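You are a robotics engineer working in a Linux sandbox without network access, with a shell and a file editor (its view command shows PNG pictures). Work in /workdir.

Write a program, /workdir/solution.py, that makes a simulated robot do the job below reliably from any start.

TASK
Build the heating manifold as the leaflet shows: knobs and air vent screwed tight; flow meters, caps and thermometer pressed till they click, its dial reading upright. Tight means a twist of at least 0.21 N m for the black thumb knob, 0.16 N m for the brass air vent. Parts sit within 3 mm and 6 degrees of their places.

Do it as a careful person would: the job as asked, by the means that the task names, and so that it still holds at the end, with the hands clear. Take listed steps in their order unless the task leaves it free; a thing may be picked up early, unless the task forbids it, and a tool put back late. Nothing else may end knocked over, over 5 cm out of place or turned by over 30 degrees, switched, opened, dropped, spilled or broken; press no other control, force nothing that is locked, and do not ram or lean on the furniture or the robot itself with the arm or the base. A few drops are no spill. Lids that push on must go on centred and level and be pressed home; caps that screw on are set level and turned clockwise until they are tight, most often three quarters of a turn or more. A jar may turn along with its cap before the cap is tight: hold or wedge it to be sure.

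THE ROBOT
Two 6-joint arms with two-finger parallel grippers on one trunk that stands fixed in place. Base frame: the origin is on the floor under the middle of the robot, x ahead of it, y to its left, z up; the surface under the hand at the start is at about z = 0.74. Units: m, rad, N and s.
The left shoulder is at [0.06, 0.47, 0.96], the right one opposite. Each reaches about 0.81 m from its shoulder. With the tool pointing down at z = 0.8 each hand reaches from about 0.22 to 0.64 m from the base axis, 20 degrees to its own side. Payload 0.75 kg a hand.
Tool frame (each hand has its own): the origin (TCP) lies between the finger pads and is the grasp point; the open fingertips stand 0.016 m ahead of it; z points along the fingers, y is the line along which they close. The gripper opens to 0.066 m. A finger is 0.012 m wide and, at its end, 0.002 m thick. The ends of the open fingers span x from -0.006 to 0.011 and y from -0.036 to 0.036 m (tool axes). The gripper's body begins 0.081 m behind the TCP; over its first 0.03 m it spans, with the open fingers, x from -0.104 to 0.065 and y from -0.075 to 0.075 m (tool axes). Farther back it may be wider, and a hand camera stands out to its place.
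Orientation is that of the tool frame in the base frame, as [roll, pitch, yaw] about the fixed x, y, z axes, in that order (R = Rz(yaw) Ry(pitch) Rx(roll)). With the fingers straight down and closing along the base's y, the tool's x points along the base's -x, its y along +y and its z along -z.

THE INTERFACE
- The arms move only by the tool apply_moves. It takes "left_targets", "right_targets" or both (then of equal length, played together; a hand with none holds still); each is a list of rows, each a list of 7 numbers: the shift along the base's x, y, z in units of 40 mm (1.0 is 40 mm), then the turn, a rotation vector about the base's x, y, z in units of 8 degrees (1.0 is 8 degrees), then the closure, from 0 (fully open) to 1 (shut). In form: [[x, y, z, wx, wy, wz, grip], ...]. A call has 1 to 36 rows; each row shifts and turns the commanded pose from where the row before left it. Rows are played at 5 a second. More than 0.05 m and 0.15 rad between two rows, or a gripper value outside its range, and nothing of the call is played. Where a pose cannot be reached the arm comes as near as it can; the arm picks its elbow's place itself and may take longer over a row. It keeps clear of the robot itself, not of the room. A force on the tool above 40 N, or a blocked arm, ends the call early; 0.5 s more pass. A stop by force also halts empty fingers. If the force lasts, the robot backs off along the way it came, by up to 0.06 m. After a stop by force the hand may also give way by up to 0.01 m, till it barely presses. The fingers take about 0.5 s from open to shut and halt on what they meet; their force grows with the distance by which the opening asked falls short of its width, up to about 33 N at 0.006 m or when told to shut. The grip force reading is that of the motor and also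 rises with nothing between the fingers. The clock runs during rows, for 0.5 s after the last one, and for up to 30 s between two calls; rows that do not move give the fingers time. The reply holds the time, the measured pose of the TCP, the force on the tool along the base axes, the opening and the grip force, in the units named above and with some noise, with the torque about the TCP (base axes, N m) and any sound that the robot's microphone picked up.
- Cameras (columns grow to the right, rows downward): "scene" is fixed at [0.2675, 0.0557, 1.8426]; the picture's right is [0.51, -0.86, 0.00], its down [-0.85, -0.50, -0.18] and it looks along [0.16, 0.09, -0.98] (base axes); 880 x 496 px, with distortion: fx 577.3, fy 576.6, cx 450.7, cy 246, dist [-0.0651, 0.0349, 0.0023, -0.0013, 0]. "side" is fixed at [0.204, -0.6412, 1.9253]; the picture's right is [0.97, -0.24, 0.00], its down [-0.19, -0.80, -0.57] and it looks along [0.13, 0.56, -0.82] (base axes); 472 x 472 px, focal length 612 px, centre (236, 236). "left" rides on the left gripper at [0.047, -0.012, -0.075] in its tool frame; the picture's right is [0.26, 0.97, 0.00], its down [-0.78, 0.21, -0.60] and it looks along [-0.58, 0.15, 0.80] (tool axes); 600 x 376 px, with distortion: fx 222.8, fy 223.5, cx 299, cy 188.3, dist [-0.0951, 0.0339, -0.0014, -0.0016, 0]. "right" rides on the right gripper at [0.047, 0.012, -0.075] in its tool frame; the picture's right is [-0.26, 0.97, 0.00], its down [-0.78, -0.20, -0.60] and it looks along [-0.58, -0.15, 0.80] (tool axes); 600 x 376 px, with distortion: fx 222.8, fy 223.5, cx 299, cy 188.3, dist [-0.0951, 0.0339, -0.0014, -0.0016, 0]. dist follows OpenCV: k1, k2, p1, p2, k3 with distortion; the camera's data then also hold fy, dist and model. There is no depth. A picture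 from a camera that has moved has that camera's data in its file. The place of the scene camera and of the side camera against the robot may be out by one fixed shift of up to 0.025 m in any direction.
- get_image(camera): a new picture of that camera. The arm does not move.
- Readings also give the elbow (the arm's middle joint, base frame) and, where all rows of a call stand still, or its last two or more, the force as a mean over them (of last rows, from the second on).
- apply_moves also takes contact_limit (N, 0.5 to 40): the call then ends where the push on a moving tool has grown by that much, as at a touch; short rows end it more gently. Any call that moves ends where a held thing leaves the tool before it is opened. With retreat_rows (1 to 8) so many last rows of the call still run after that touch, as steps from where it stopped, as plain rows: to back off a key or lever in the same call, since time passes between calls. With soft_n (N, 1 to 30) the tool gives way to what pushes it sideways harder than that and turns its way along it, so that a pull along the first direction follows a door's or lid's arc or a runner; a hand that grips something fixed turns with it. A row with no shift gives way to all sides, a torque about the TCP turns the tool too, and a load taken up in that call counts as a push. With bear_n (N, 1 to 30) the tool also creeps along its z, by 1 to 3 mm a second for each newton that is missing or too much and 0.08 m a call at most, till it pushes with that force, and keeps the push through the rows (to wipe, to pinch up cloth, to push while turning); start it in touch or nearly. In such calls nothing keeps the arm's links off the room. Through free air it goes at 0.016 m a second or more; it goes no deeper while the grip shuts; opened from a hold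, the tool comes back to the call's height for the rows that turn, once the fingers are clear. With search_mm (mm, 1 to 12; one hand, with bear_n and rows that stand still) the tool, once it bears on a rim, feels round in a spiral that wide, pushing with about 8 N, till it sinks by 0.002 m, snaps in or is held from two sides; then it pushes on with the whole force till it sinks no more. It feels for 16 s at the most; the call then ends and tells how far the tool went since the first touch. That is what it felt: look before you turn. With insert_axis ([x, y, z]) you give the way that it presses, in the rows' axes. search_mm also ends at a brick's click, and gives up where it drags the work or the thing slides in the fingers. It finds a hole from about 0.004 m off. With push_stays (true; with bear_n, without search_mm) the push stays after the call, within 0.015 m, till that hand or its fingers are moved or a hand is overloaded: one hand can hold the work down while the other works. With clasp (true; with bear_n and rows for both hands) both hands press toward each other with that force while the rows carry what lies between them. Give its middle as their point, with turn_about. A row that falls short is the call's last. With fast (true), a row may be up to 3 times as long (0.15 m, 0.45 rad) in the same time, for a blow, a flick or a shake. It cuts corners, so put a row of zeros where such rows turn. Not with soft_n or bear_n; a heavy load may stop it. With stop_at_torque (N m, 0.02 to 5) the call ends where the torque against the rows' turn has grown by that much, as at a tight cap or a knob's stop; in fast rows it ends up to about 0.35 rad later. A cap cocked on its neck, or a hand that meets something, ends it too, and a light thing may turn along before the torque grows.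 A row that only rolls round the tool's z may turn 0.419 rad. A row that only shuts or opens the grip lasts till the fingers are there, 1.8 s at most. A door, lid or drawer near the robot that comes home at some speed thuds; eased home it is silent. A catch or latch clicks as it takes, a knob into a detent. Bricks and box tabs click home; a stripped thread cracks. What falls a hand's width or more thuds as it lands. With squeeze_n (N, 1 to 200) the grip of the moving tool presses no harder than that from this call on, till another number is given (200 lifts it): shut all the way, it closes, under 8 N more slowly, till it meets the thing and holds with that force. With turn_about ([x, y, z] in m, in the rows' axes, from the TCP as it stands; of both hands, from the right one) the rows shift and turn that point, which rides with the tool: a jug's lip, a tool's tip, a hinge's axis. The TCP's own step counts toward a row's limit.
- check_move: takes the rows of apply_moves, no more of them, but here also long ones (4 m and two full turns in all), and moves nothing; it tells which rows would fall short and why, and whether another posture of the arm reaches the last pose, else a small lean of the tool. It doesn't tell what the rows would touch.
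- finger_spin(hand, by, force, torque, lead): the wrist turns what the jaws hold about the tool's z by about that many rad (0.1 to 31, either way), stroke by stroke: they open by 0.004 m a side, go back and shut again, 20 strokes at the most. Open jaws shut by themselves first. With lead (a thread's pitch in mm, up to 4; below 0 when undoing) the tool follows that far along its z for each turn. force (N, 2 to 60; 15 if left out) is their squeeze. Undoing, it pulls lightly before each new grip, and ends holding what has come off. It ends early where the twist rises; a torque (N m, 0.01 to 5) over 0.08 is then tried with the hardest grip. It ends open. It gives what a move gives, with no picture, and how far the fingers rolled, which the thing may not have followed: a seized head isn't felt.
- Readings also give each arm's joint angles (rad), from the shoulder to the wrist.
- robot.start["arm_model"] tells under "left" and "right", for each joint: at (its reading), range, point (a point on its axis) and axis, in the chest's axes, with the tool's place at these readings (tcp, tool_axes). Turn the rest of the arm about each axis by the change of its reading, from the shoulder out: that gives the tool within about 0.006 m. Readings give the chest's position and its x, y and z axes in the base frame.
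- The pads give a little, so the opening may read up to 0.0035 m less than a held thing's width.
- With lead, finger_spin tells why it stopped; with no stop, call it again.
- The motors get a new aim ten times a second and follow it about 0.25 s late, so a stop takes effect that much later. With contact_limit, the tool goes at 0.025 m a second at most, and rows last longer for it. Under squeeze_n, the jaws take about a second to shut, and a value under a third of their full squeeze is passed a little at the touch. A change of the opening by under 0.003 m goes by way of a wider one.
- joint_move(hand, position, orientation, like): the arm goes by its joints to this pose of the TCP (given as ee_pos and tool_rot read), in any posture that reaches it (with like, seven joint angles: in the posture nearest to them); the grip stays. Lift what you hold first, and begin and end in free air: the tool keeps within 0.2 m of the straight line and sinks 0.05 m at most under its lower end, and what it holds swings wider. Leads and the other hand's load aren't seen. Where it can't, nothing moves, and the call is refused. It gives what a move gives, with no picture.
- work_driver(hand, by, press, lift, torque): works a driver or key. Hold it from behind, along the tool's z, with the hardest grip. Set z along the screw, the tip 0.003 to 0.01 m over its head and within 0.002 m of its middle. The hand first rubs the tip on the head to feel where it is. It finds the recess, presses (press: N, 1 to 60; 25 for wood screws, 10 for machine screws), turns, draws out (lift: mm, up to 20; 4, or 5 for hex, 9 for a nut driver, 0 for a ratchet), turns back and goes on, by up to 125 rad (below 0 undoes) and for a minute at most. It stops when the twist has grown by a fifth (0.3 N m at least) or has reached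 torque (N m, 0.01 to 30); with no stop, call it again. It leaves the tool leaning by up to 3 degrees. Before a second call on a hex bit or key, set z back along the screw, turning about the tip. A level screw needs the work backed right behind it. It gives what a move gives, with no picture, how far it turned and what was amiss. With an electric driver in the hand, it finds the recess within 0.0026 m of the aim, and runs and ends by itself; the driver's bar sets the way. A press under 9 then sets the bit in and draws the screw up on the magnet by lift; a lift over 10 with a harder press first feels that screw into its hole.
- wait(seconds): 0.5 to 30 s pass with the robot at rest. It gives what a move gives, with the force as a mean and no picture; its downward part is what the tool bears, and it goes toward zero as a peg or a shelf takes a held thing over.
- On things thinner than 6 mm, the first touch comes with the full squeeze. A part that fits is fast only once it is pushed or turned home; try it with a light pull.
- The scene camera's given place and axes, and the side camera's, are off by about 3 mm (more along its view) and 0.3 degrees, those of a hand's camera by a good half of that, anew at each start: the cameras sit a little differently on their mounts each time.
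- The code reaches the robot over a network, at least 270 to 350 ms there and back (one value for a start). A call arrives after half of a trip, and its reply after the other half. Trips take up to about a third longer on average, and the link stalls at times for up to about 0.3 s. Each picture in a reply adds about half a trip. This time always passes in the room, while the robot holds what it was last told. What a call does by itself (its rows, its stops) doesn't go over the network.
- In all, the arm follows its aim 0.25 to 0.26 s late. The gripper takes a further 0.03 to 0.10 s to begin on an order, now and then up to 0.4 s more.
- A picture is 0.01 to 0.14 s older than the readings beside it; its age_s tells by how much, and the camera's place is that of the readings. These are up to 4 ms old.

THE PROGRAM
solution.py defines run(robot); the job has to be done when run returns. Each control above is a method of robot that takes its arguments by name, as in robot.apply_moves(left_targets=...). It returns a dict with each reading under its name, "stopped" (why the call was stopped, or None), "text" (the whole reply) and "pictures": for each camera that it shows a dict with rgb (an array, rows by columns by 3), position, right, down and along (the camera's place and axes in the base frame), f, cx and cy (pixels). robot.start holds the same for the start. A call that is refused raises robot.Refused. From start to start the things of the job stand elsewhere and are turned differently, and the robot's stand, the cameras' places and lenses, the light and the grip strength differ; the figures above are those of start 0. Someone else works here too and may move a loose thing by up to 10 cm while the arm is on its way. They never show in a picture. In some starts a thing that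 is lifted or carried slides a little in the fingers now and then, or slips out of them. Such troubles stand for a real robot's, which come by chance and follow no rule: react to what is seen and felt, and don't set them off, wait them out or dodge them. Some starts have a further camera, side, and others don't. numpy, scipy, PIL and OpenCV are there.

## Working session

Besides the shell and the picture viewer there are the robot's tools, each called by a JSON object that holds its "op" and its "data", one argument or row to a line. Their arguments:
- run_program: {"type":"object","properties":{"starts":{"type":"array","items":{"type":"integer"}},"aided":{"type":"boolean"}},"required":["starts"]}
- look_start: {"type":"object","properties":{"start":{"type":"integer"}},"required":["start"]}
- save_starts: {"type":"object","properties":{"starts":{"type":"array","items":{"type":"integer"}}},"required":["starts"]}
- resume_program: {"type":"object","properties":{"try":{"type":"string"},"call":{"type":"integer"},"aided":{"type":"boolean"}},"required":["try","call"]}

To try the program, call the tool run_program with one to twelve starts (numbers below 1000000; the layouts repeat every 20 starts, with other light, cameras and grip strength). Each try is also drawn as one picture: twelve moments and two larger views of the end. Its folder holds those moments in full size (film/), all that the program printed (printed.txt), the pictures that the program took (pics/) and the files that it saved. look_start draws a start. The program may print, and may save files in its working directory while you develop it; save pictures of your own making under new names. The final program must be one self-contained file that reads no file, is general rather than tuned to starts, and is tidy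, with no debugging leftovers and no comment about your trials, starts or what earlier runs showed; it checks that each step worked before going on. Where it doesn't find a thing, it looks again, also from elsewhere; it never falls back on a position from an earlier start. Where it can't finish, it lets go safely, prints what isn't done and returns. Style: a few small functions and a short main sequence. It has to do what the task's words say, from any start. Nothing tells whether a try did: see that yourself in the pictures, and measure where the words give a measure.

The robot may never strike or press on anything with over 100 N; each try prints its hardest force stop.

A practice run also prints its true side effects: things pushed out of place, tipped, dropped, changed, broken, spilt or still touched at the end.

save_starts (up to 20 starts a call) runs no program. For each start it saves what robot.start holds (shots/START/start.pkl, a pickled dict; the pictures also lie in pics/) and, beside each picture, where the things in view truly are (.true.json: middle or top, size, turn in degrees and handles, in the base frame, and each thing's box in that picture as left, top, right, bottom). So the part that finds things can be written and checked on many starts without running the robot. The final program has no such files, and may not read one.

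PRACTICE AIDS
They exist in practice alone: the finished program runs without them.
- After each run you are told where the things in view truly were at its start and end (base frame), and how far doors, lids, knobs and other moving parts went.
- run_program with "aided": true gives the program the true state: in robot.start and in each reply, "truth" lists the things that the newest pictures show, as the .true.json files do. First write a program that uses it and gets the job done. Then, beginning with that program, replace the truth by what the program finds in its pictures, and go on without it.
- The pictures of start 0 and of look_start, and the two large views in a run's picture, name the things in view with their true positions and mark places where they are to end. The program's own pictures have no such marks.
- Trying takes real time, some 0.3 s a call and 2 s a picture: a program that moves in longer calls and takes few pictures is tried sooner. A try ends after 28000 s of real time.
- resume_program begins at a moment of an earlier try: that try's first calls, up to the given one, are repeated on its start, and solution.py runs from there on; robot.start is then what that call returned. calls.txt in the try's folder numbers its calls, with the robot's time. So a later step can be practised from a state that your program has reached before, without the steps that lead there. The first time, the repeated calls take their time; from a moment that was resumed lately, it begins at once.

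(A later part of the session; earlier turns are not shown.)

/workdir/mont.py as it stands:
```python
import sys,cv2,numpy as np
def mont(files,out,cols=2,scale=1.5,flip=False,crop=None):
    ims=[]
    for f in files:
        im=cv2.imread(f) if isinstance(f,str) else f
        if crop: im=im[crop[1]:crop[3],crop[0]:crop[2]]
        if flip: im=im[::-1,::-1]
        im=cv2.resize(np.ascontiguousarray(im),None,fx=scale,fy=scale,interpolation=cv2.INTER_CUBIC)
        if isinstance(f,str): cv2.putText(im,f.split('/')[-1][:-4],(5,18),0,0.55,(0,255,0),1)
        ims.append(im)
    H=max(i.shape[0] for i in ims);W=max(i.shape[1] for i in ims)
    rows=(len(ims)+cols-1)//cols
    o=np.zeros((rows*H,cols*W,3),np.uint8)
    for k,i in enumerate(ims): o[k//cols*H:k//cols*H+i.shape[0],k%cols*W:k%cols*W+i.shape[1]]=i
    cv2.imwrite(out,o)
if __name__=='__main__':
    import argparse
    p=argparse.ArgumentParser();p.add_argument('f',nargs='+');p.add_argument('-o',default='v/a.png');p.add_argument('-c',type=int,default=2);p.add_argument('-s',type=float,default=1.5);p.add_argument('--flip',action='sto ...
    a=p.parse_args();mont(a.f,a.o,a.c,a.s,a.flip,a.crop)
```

View /workdir/v/a.png

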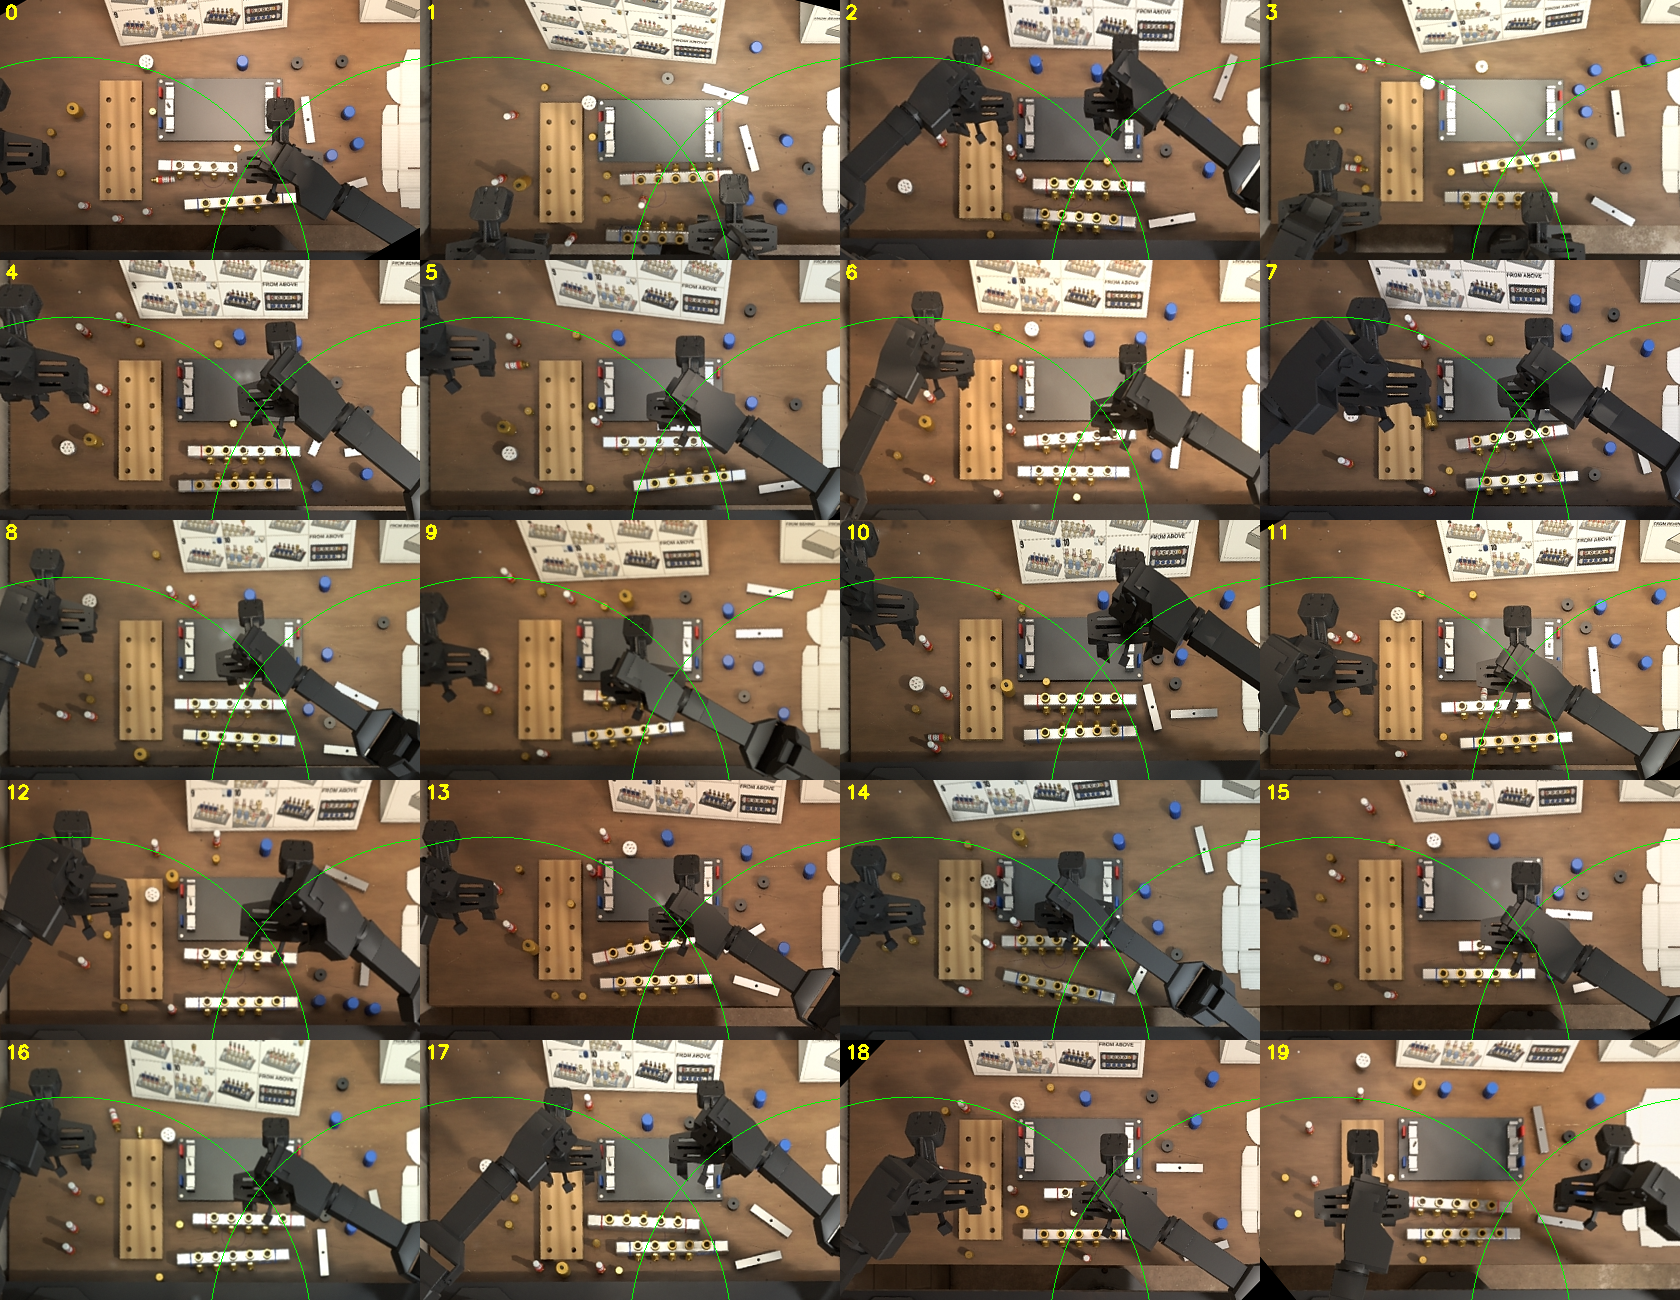

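```bash
cd /workdir; cat > explib.py <<'EOF'
import numpy as np, pickle
from scipy.spatial.transform import Rotation as Rot
LOG=[]
def pose(r,h): return np.array(r[h+'_ee_pos']), Rot.from_euler('xyz',r[h+'_tool_rot']).as_matrix()
DOWN=np.diag([-1.,1,-1])
SH={'left':np.array([0.06,0.47,0.96]),'right':np.array([0.06,-0.47,0.96])}
def down(yaw=0,tilt=0,roll=0): return Rot.from_euler('z',yaw,degrees=True).as_matrix()@Rot.from_euler('y',-tilt,degrees=True).as_matrix()@DOWN@Rot.from_euler('z',roll,degrees=True).as_matrix()
def radial(h,p): return np.degrees(np.arctan2(p[1]-SH[h][1],p[0]-SH[h][0]))
class X:
    def __init__(s,robot):
        s.robot=robot; s.r=robot.start; s.cmd={h:pose(s.r,h) for h in SH}; s.g={h:0 for h in SH}
        LOG.append(('start',None,robot.start))
    def note(s,h,r,verbose=True):
        s.r=r; p,R=s.cmd[h]; q,Q=pose(r,h)
        if verbose: print(h,np.round(p,4),'err mm',np.round((q-p)*1000,1),'rot',np.round(np.degrees(Rot.from_matrix(Q@R.T).as_rotvec()),2),r['stopped'],r['clock'],'F',r.get(h+'_mean force',r[h+'_ft_force']),r[h+'_gripper_width'])
        LOG.append(('move',(h,p,R),r)); return r
    def go(s,h,p,R=None,g=None,step=0.03,hold=2,**kw):
        p0,R0=s.cmd[h]; R=R0 if R is None else R
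        if g is not None: s.g[h]=g
        g=s.g[h]
        d=np.array(p)-p0; w=Rot.from_matrix(R@R0.T).as_rotvec()
        n=int(max(np.ceil(np.linalg.norm(d)/step),np.ceil(np.linalg.norm(w)/0.12),1))
        rows=[[*(d/n/0.04),*(np.degrees(w)/n/8),g]]*n+[[0,0,0,0,0,0,g]]*hold
        r=s.robot.apply_moves(**{h+'_targets':[list(map(float,x)) for x in rows]},**kw)
        s.cmd[h]=(np.array(p,float),R)
        return s.note(h,r)
    def look(s,c):
        x=s.robot.get_image(camera=c); LOG.append(('pic',c,dict(x,last=dict(s.r,pictures=None)))); return x['pictures'][c]
    def save(s): pickle.dump(LOG,open('log.pkl','wb'))
EOF
cat > exp.py <<'EOF'
def run(robot):
    x=X(robot)
    x.go('right',[0.30,-0.50,1.05],down(0))
    x.go('left',[0.30,0.55,1.05],down(0))
    x.look('scene'); x.look('side')
    rng=np.random.default_rng(1)
    for h,park in(('left',[0.30,0.55,1.05]),('right',[0.30,-0.50,1.05])):
        sg=1 if h=='left' else -1
        views=[((0.45,0.2,0.92),-20,0),((0.45,0.22,0.87),0,0),((0.47,0.24,0.86),-60,0),((0.47,0.24,0.86),-90,0),((0.50,0.16,0.86),40,0),((0.50,0.16,0.86),90,0),((0.50,0.16,0.88),140,0),((0.42,0.1,0.88),0,0),
               ((0.38,0.1,0.95),0,0),((0.35,0.25,0.95),-40,0),((0.45,0.35,0.93),-80,0),((0.52,0.1,0.87),-40,20),((0.55,0.03,0.87),-40,35),((0.52,0.0,0.87),-10,35),((0.5,0.0,0.87),-75,35),((0.55,0.2,0.87),-30,30),((0.55,0.2,0.9),-30,-10),
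               ((0.25,0.1,0.88),0,0),((0.3,0.0,0.86),0,0),((0.3,0.2,0.86),0,0),((0.3,0.2,0.86),-90,0),((0.3,0.05,0.86),90,0)] if h=='left' else \
              [((0.42,-0.1,0.92),30,0),((0.44,-0.03,0.87),0,0),((0.46,-0.05,0.86),60,0),((0.46,-0.05,0.86),90,0),((0.46,-0.05,0.86),130,0),((0.40,0.0,0.95),20,0),((0.52,-0.02,0.87),45,25),((0.52,-0.02,0.87),10,30),((0.52,-0.02,0.87),80,30),((0.52,0.05,0.87),50,35),((0.5,0.12,0.87),50,50),
               ((0.3,-0.05,0.86),0,0),((0.3,-0.05,0.86),90,0),((0.3,-0.2,0.9),60,0)]
        for p,yaw,t in views:
            x.go(h,p,down(yaw,t)); x.look(h)
        if h=='left':
            for p,yaw,t in[((0.62,0.2,0.95),-15,25),((0.66,0.15,0.93),-15,35),((0.64,0.1,0.90),-20,35),((0.66,0.25,0.90),-15,20),((0.68,0.2,1.0),-15,45)]:
                x.go(h,p,down(yaw,t)); x.look(h)
        x.go(h,[0.4,sg*0.3,1.0],down(0))
        x.go(h,park,down(0))
    x.save()
EOF
cat explib.py exp.py > solution.py
```

```text
(no output)
```

{"op": "run_program", "data": {
  "starts": [0,2],
  "aided": true
}}

```text
start 0: the program ran to its end; ended at 167 s after 90 calls; force stops 0; side effects: none; picture: runs/004_start0/film.png
truly, at the start (base frame, m): red-banded supply bar middle [0.374, 0.113, 0.762], turned -92.0 degrees; blue-banded return bar middle [0.29, 0.049, 0.762], turned -86.0 degrees; clamp bridge middle [0.331, -0.21, 0.747], turned 17.0 degrees; clamp bridge middle [0.5, -0.119, 0.747], turned 98.0 degrees; brass valve insert middle [0.367, 0.492, 0.754], turned -83.0 degrees; brass valve insert middle [0.518, 0.265, 0.754], turned -8.0 degrees; brass valve insert middle [0.428, 0.056, 0.754], turned -10.0 degrees; brass valve insert middle [0.468, 0.516, 0.754], turned -95.0 degrees; black thumb knob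 middle [0.644, -0.203, 0.749], turned 107.0 degrees; black thumb knob middle [0.64, -0.092, 0.749], turned -36.0 degrees; flow meter middle [0.255, 0.349, 0.769], turned 24.0 degrees; blue valve cap middle [0.515, -0.217, 0.757], turned -168.0 degrees; flow meter middle [0.271, 0.276, 0.769], turned 14.0 degrees; blue valve cap middle [0.639, 0.044, 0.757], turned -170.0 degrees; flow meter middle [0.286, 0.43, 0.769], turned -91.0 degrees; blue valve cap middle [0.41, -0.175, 0.757], turned -148.0 degrees
truly, at the end (base frame, m): red-banded supply bar middle [0.374, 0.113, 0.762], turned -92.0 degrees; blue-banded return bar middle [0.29, 0.049, 0.762], turned -86.0 degrees; clamp bridge middle [0.331, -0.21, 0.747], turned 17.0 degrees; clamp bridge middle [0.5, -0.119, 0.747], turned 98.0 degrees; brass valve insert middle [0.367, 0.492, 0.754], turned -83.0 degrees; brass valve insert middle [0.518, 0.265, 0.754], turned -8.0 degrees; brass valve insert middle [0.428, 0.056, 0.754], turned -10.0 degrees; brass valve insert middle [0.468, 0.516, 0.754], turned -95.0 degrees; black thumb knob middle [0.644, -0.203, 0.749], turned 107.0 degrees; black thumb knob middle [0.64, -0.092, 0.749], turned -36.0 degrees; flow meter middle [0.255, 0.349, 0.769], turned 24.0 degrees; blue valve cap middle [0.515, -0.217, 0.757], turned -168.0 degrees; flow meter middle [0.271, 0.276, 0.769], turned 14.0 degrees; blue valve cap middle [0.639, 0.044, 0.757], turned -170.0 degrees; flow meter middle [0.286, 0.43, 0.769], turned -91.0 degrees; blue valve cap middle [0.41, -0.175, 0.757], turned -148.0 degrees

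left [0.66 0.15 0.93] err mm [-4.1  0.8 -9.8] rot [ 0.09 -0.33 -0.27] None 96.7 F [-12.55, 7.42, 0.01] 0.0656
left [0.64 0.1  0.9 ] err mm [-4.1  1.1 -8.9] rot [ 0.06 -0.33  0.03] None 99.1 F [-12.38, 8.6, 0.39] 0.0656
left [0.66 0.25 0.9 ] err mm [ -4.8   1.  -25.2] rot [0.26 0.88 0.02] None 102.3 F [3.24, -0.91, -3.59] 0.0656
left [0.68 0.2  1.  ] err mm [  0.9  -1.3 -26.3] rot [0.66 1.09 0.13] None 105.0 F [15.38, -7.33, -0.3] 0.0656
left [0.4 0.3 1. ] err mm [-0.1 -1.1 -8.2] rot [ 0.49 -0.69 -0.32] None 108.8 F [7.21, -4.14, -0.24] 0.0656
left [0.3  0.55 1.05] err mm [-0.1 -2.4 -3.1] rot [-0.49 -0.52 -0.09] None 112.0 F [2.55, 0.89, -2.89] 0.0656
right [ 0.42 -0.1   0.92] err mm [-2.1  0.4  3.9] rot [ 0.85  0.55 -0.17] None 116.3 F [-7.38, -7.39, -1.17] 0.0661
right [ 0.44 -0.03  0.87] err mm [-2.9 -1.2  2.2] rot [0.43 0.12 0.43] None 119.1 F [-10.79, -12.14, -0.92] 0.0661
right [ 0.46 -0.05  0.86] err mm [-2.4 -1.   3.2] rot [0.36 1.42 0.02] None 122.8 F [-6.87, -7.33, 0.99] 0.0661
right [ 0.46 -0.05  0.86] err mm [-2.1 -0.8  2.9] rot [ 0.    1.81 -0.3 ] None 125.7 F [-12.27, -12.87, -1.05] 0.0661
right [ 0.46 -0.05  0.86] err mm [-1.2 -0.5  2.3] rot [-0.98  2.06 -0.18] None 128.7 F [-5.13, -5.26, 0.77] 0.0661
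right [0.4  0.   0.95] err mm [ 3.7 -6.3 -7.1] rot [ 0.53  0.7  10.68] None 133.1 F [-2.4, -4.3, 0.4] 0.0661
right [ 0.52 -0.02  0.87] err mm [  2.   -9.9 -20.6] rot [-3.17 -1.02  9.53] None 136.1 F [10.16, 9.36, -1.42] 0.0661
right [ 0.52 -0.02  0.87] err mm [  1.7  -9.  -10. ] rot [-4.33 -0.38  9.78] None 139.2 F [-7.2, -8.7, 0.48] 0.0661
right [ 0.52 -0.02  0.87] err mm [ 1.1 -7.6 -9.2] rot [-0.95 -3.06  9.82] None 143.2 F [-8.86, -6.61, 1.09] 0.0661
right [0.52 0.05 0.87] err mm [ -1.6  -7.4 -11. ] rot [-3.5  -3.1   9.61] None 146.1 F [-10.19, -11.26, 1.77] 0.0661
right [0.5  0.12 0.87] err mm [ -1.1  -8.2 -13.2] rot [-5.43 -4.71  7.9 ] None 148.5 F [-8.54, -12.15, 2.63] 0.0661
right [ 0.3  -0.05  0.86] err mm [  2.6  -7.8 -16. ] rot [-0.4   0.25 10.58] None 152.6 F [5.78, 9.85, -4.39] 0.0661
right [ 0.3  -0.05  0.86] err mm [  0.8 -10.7 -10.6] rot [-0.83  2.26 10.06] None 157.3 F [-2.06, -3.16, -2.43] 0.0661
right [ 0.3 -0.2  0.9] err mm [ 2.3 -7.  -7.9] rot [-0.02  1.88 10.72] None 160.4 F [5.79, 6.29, -1.69] 0.0661
right [ 0.4 -0.3  1. ] err mm [ 1.1 -6.8 -8.6] rot [ 0.7   0.87 10.28] None 164.0 F [-1.09, -0.19, -4.1] 0.0661
right [ 0.3  -0.5   1.05] err mm [ 4.3 -4.8 -3. ] rot [ 1.38  0.35 10.17] None 166.9 F [6.54, -1.09, 1.21] 0.0661

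start 2: the program ran to its end; ended at 161 s after 90 calls; force stops 0; side effects: none; picture: runs/004_start2/film.png
truly, at the start (base frame, m): red-banded supply bar middle [0.322, 0.026, 0.762], turned -91.0 degrees; blue-banded return bar middle [0.242, 0.049, 0.762], turned -94.0 degrees; clamp bridge middle [0.249, -0.18, 0.747], turned 10.0 degrees; clamp bridge middle [0.605, -0.311, 0.747], turned -111.0 degrees; brass valve insert middle [0.253, 0.228, 0.754], turned -71.0 degrees; brass valve insert middle [0.208, 0.268, 0.754], turned 51.0 degrees; brass valve insert middle [0.391, -0.019, 0.754], turned -132.0 degrees; brass valve insert middle [0.605, 0.33, 0.754], turned -6.0 degrees; black thumb knob middle [0.422, -0.164, 0.749], turned -26.0 degrees; black thumb knob middle [0.588, -0.142, 0.749], turned 99.0 degrees; flow meter middle [0.437, 0.39, 0.769], turned -171.0 degrees; blue valve cap middle [0.611, 0.008, 0.757], turned 142.0 degrees; flow meter middle [0.351, 0.194, 0.769], turned -91.0 degrees; blue valve cap middle [0.48, -0.261, 0.757], turned -117.0 degrees; flow meter middle [0.408, 0.217, 0.769], turned -159.0 degrees; blue valve cap middle [0.632, 0.159, 0.757], turned 14.0 degrees
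truly, at the end (base frame, m): red-banded supply bar middle [0.322, 0.026, 0.762], turned -91.0 degrees; blue-banded return bar middle [0.242, 0.049, 0.762], turned -94.0 degrees; clamp bridge middle [0.249, -0.18, 0.747], turned 10.0 degrees; clamp bridge middle [0.605, -0.311, 0.747], turned -111.0 degrees; brass valve insert middle [0.253, 0.228, 0.754], turned -71.0 degrees; brass valve insert middle [0.208, 0.268, 0.754], turned 51.0 degrees; brass valve insert middle [0.391, -0.019, 0.754], turned -132.0 degrees; brass valve insert middle [0.605, 0.33, 0.754], turned -6.0 degrees; black thumb knob middle [0.422, -0.164, 0.749], turned -26.0 degrees; black thumb knob middle [0.588, -0.142, 0.749], turned 99.0 degrees; flow meter middle [0.437, 0.39, 0.769], turned -171.0 degrees; blue valve cap middle [0.611, 0.008, 0.757], turned 142.0 degrees; flow meter middle [0.351, 0.194, 0.769], turned -91.0 degrees; blue valve cap middle [0.48, -0.261, 0.757], turned -117.0 degrees; flow meter middle [0.408, 0.217, 0.769], turned -159.0 degrees; blue valve cap middle [0.632, 0.159, 0.757], turned 14.0 degrees
6.02, -1.15] 0.0659
left [0.66 0.15 0.93] err mm [-2.4  1.1 -8.3] rot [-0.48 -0.59 -0.03] None 93.2 F [-12.36, 7.78, -0.3] 0.0659
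left [0.64 0.1  0.9 ] err mm [-3.6  1.1 -8.3] rot [-0.44 -0.7  -0.21] None 95.4 F [-13.04, 8.89, 0.37] 0.0659
left [0.66 0.25 0.9 ] err mm [ -3.3   1.5 -21.9] rot [-0.25  0.25  0.07] None 98.3 F [-1.14, 0.19, -4.07] 0.0659
left [0.68 0.2  1.  ] err mm [  0.4  -1.8 -25.6] rot [ 0.03  0.19 -0.41] None 100.9 F [15.53, -7.44, -0.2] 0.0659
left [0.4 0.3 1. ] err mm [ 1.4 -2.4 -6.9] rot [ 0.09 -1.2  -0.38] None 104.6 F [8.04, -4.33, -0.11] 0.0659
left [0.3  0.55 1.05] err mm [-0.1 -3.1 -4.1] rot [-0.89 -0.92 -0.1 ] None 107.8 F [2.87, 1.08, -2.9] 0.0659
right [ 0.42 -0.1   0.92] err mm [-1.6 -1.9  2.9] rot [ 0.72  0.55 -0.  ] None 112.1 F [-8.3, -8.05, -1.74] 0.0661
right [ 0.44 -0.03  0.87] err mm [-1.7 -1.9  0.9] rot [0.32 0.12 0.32] None 114.7 F [-11.06, -13.19, -1.26] 0.0661
right [ 0.46 -0.05  0.86] err mm [-1.6 -0.3  2.1] rot [0.39 1.14 0.08] None 118.3 F [-1.68, -1.9, 1.82] 0.0661
right [ 0.46 -0.05  0.86] err mm [-2.3 -1.   1.8] rot [-0.11  1.7  -0.01] None 120.9 F [-10.0, -10.71, -0.35] 0.0661
right [ 0.46 -0.05  0.86] err mm [-0.6 -1.1  1.4] rot [-1.02  2.03 -0.07] None 123.8 F [-8.43, -8.78, 0.02] 0.0661
right [0.4  0.   0.95] err mm [ 2.6 -5.4 -5.7] rot [0.51 0.35 7.31] None 128.2 F [-2.8, -3.0, 0.9] 0.0661
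right [ 0.52 -0.02  0.87] err mm [ -0.4  -6.6 -16.2] rot [-2.21 -0.4   6.78] None 131.1 F [9.15, 8.91, -0.72] 0.0661
right [ 0.52 -0.02  0.87] err mm [-0.2 -7.5 -6.5] rot [-3.27 -0.2   6.48] None 134.0 F [-9.66, -11.67, 0.18] 0.0661
right [ 0.52 -0.02  0.87] err mm [-1.8 -6.  -7.2] rot [-0.8  -1.75  6.49] None 137.8 F [-12.32, -9.15, 0.59] 0.0661
right [0.52 0.05 0.87] err mm [-1.  -7.3 -7.7] rot [-2.47 -1.97  6.32] None 140.5 F [-11.69, -12.54, 0.59] 0.0661
right [0.5  0.12 0.87] err mm [-0.2 -5.8 -8.7] rot [-3.34 -3.28  5.6 ] None 142.7 F [-4.81, -5.75, 1.68] 0.0661
right [ 0.3  -0.05  0.86] err mm [  1.5  -7.8 -12.1] rot [-0.44  0.09  7.08] None 146.8 F [6.68, 10.11, -3.58] 0.0661
right [ 0.3  -0.05  0.86] err mm [-2.6 -9.5 -8.1] rot [-0.7   2.06  6.97] None 151.4 F [-3.18, -4.54, -2.06] 0.0661
right [ 0.3 -0.2  0.9] err mm [ 0.7 -4.2 -5.3] rot [0.19 1.67 7.12] None 154.2 F [5.98, 6.46, -1.91] 0.0661
right [ 0.4 -0.3  1. ] err mm [-1.2 -5.  -3.9] rot [0.57 0.55 7.14] None 157.6 F [-3.86, -1.9, -3.57] 0.0661
right [ 0.3  -0.5   1.05] err mm [ 3.8 -4.4  1. ] rot [0.89 0.05 6.97] None 160.4 F [6.73, -0.83, 2.51] 0.0661
```

```bash
cd /workdir; cat > /tmp/a.py <<'EOF'
from dev import *
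from mont import mont
for s in (0,2):
    L=pickle.load(open(f'runs/004_start{s}/log.pkl','rb'))
    P=[(c,r['pictures'][c]) for k,c,r in L if k=='pic']
    if s==2:
        mont([p['rgb'][...,::-1] for c,p in P[25:28]],'v/a.png',1,2.6,True,(60,0,540,230))
    else:
        mont([p['rgb'][...,::-1] for c,p in P[2:14]],'v/b.png',3,1)
        mont([p['rgb'][...,::-1] for c,p in P[14:24]+P[29:31]],'v/c.png',3,1)
EOF
PYTHONPATH=. python3 /tmp/a.py
```

```text
Traceback (most recent call last):
  File "/tmp/a.py", line 1, in <module>
    from dev import *
  File "/workdir/dev.py", line 1, in <module>
    import numpy as np, cv2, pickle, json
ModuleNotFoundError: No module named 'cv2'
```

View /workdir/v/a.png

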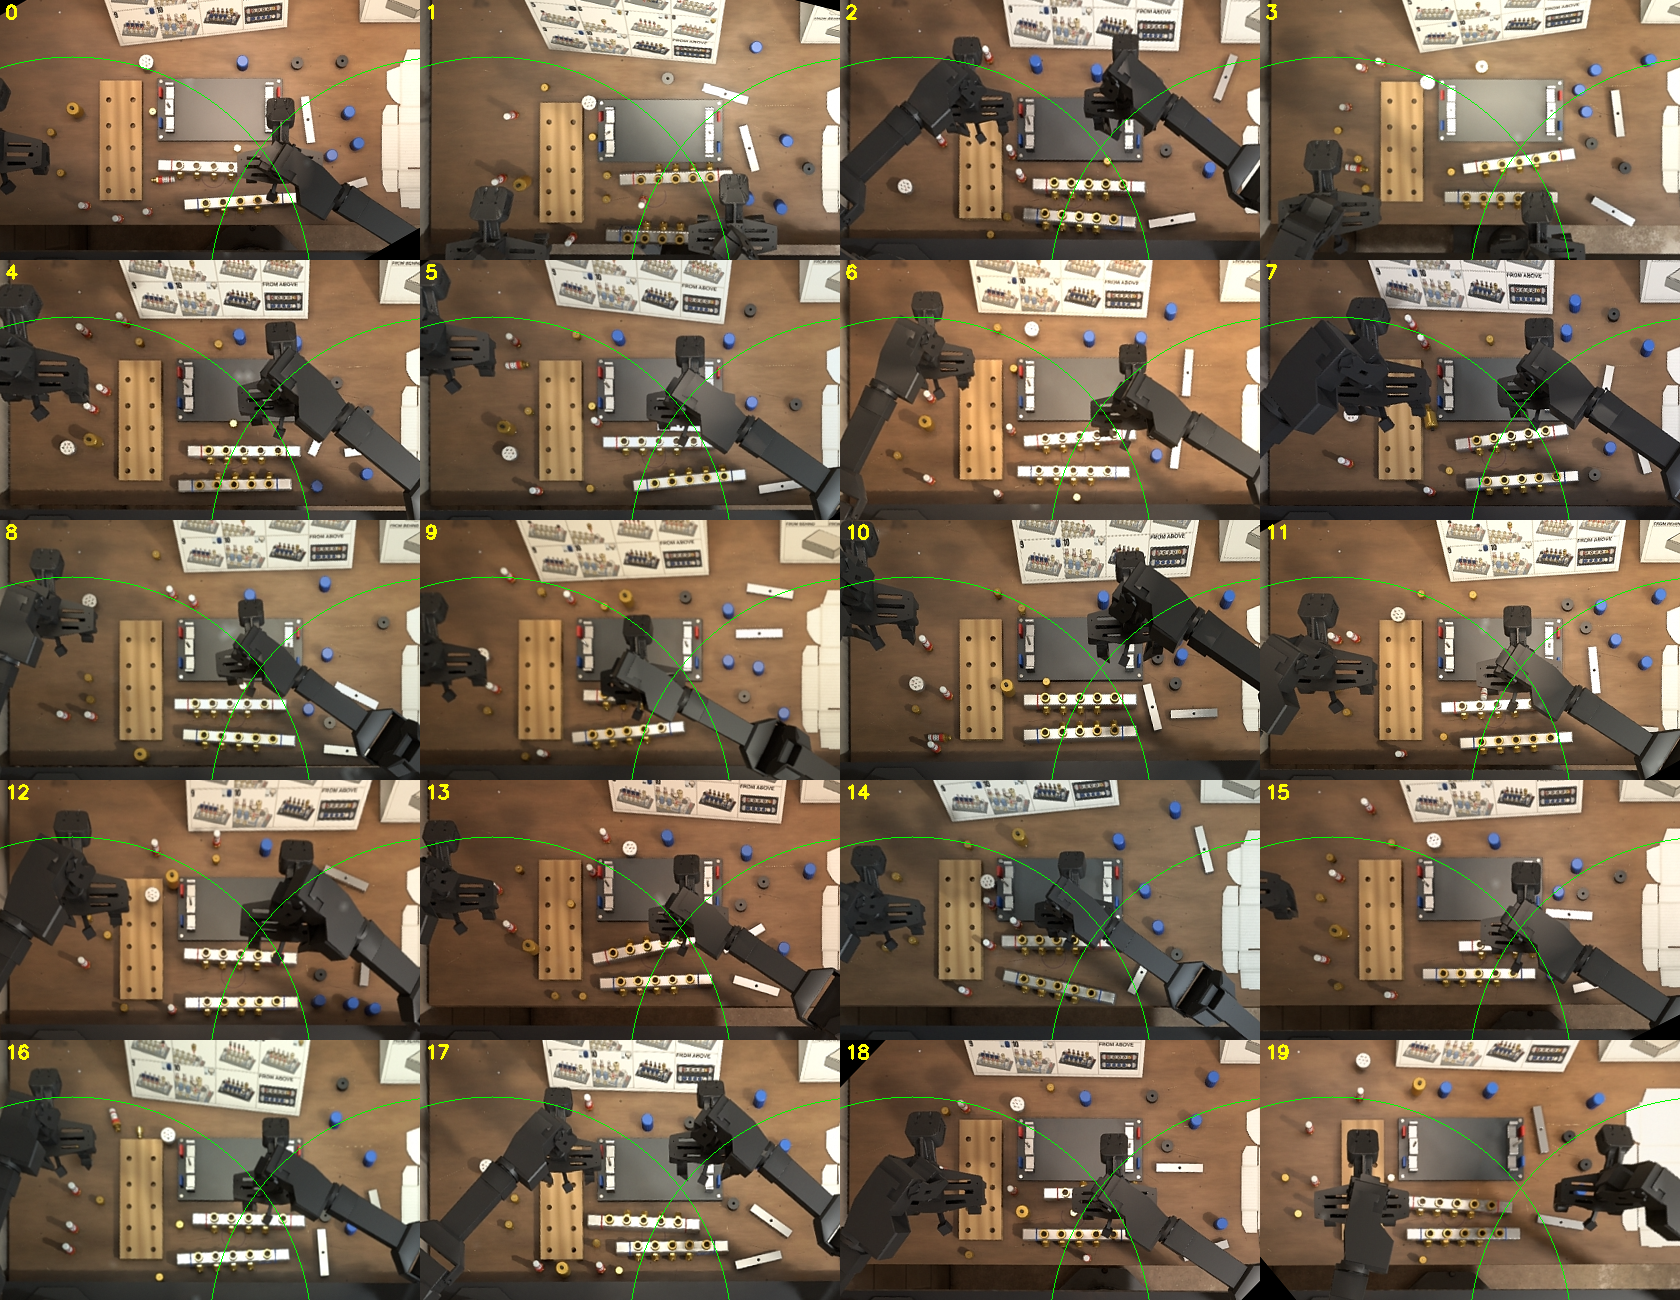

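View /workdir/v/b.png

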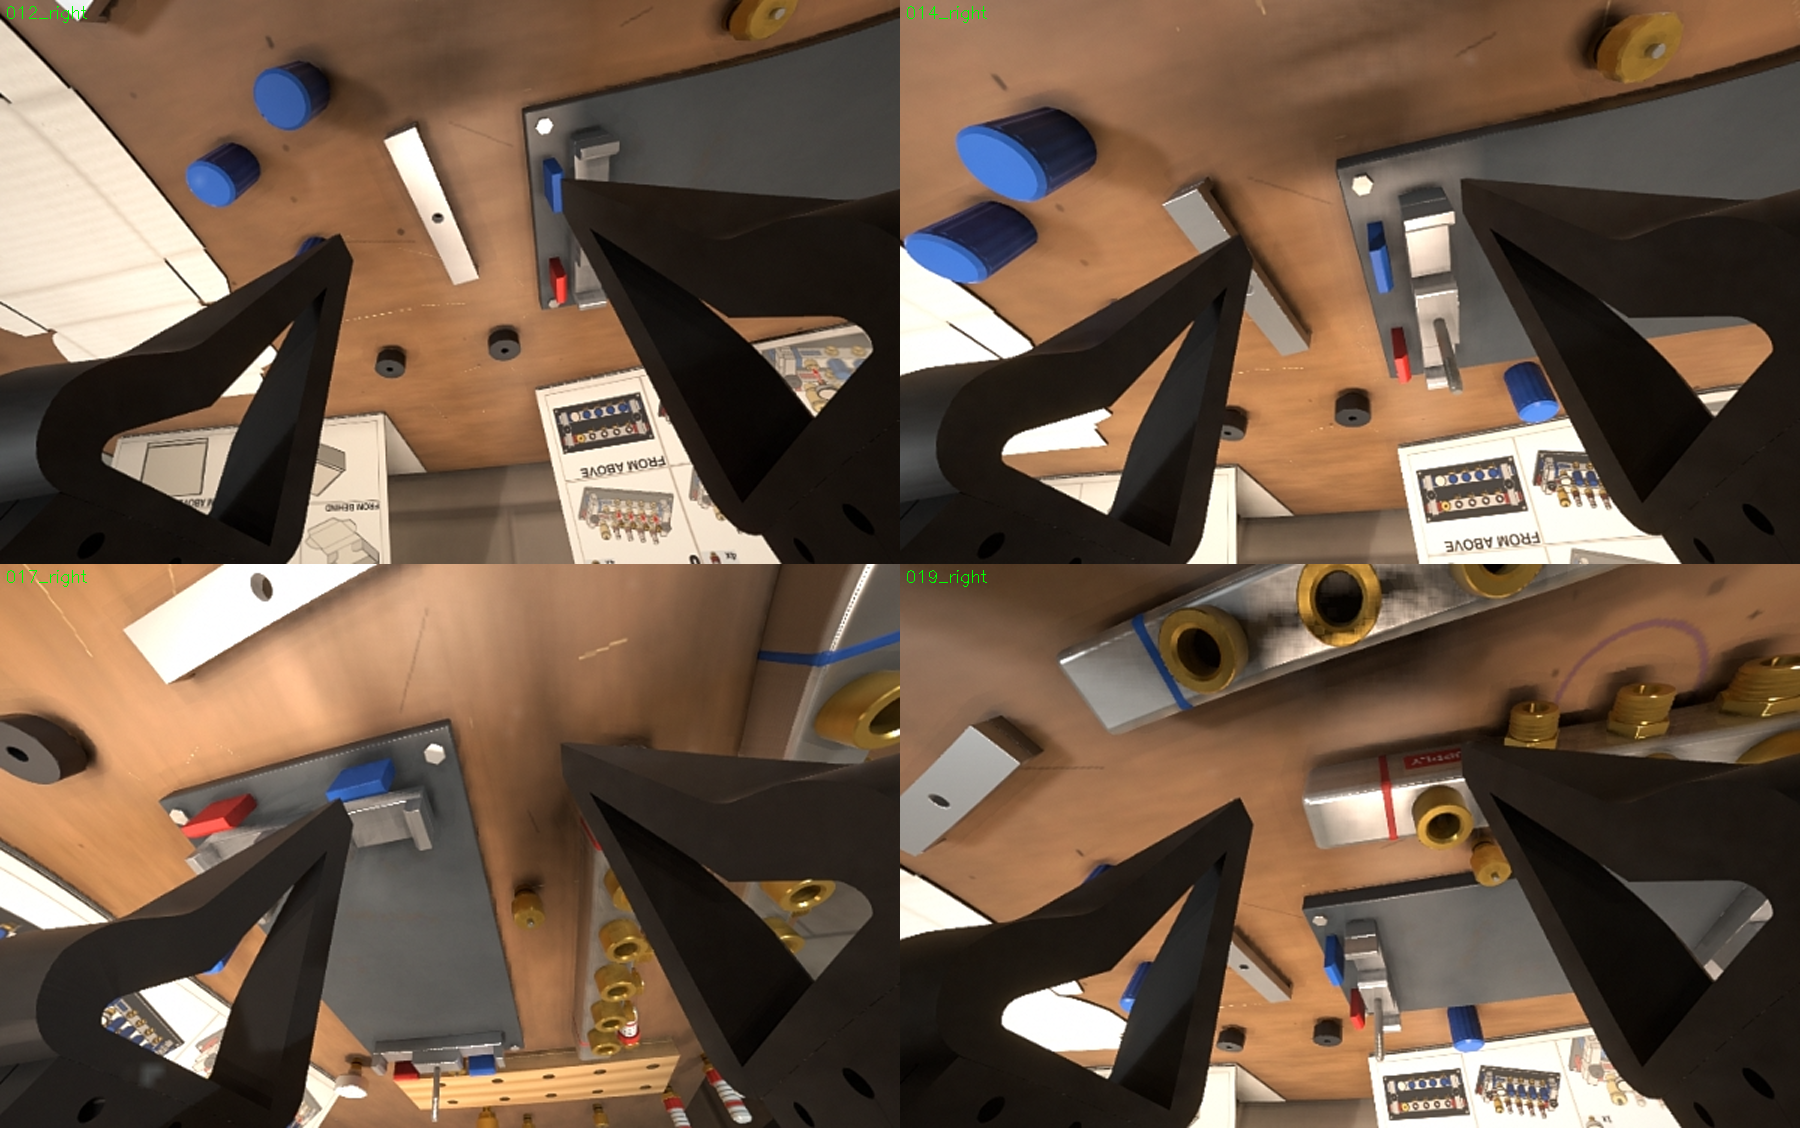

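```bash
cd /workdir; python3 - < /tmp/a.py && echo ok
```

```text
ok
```

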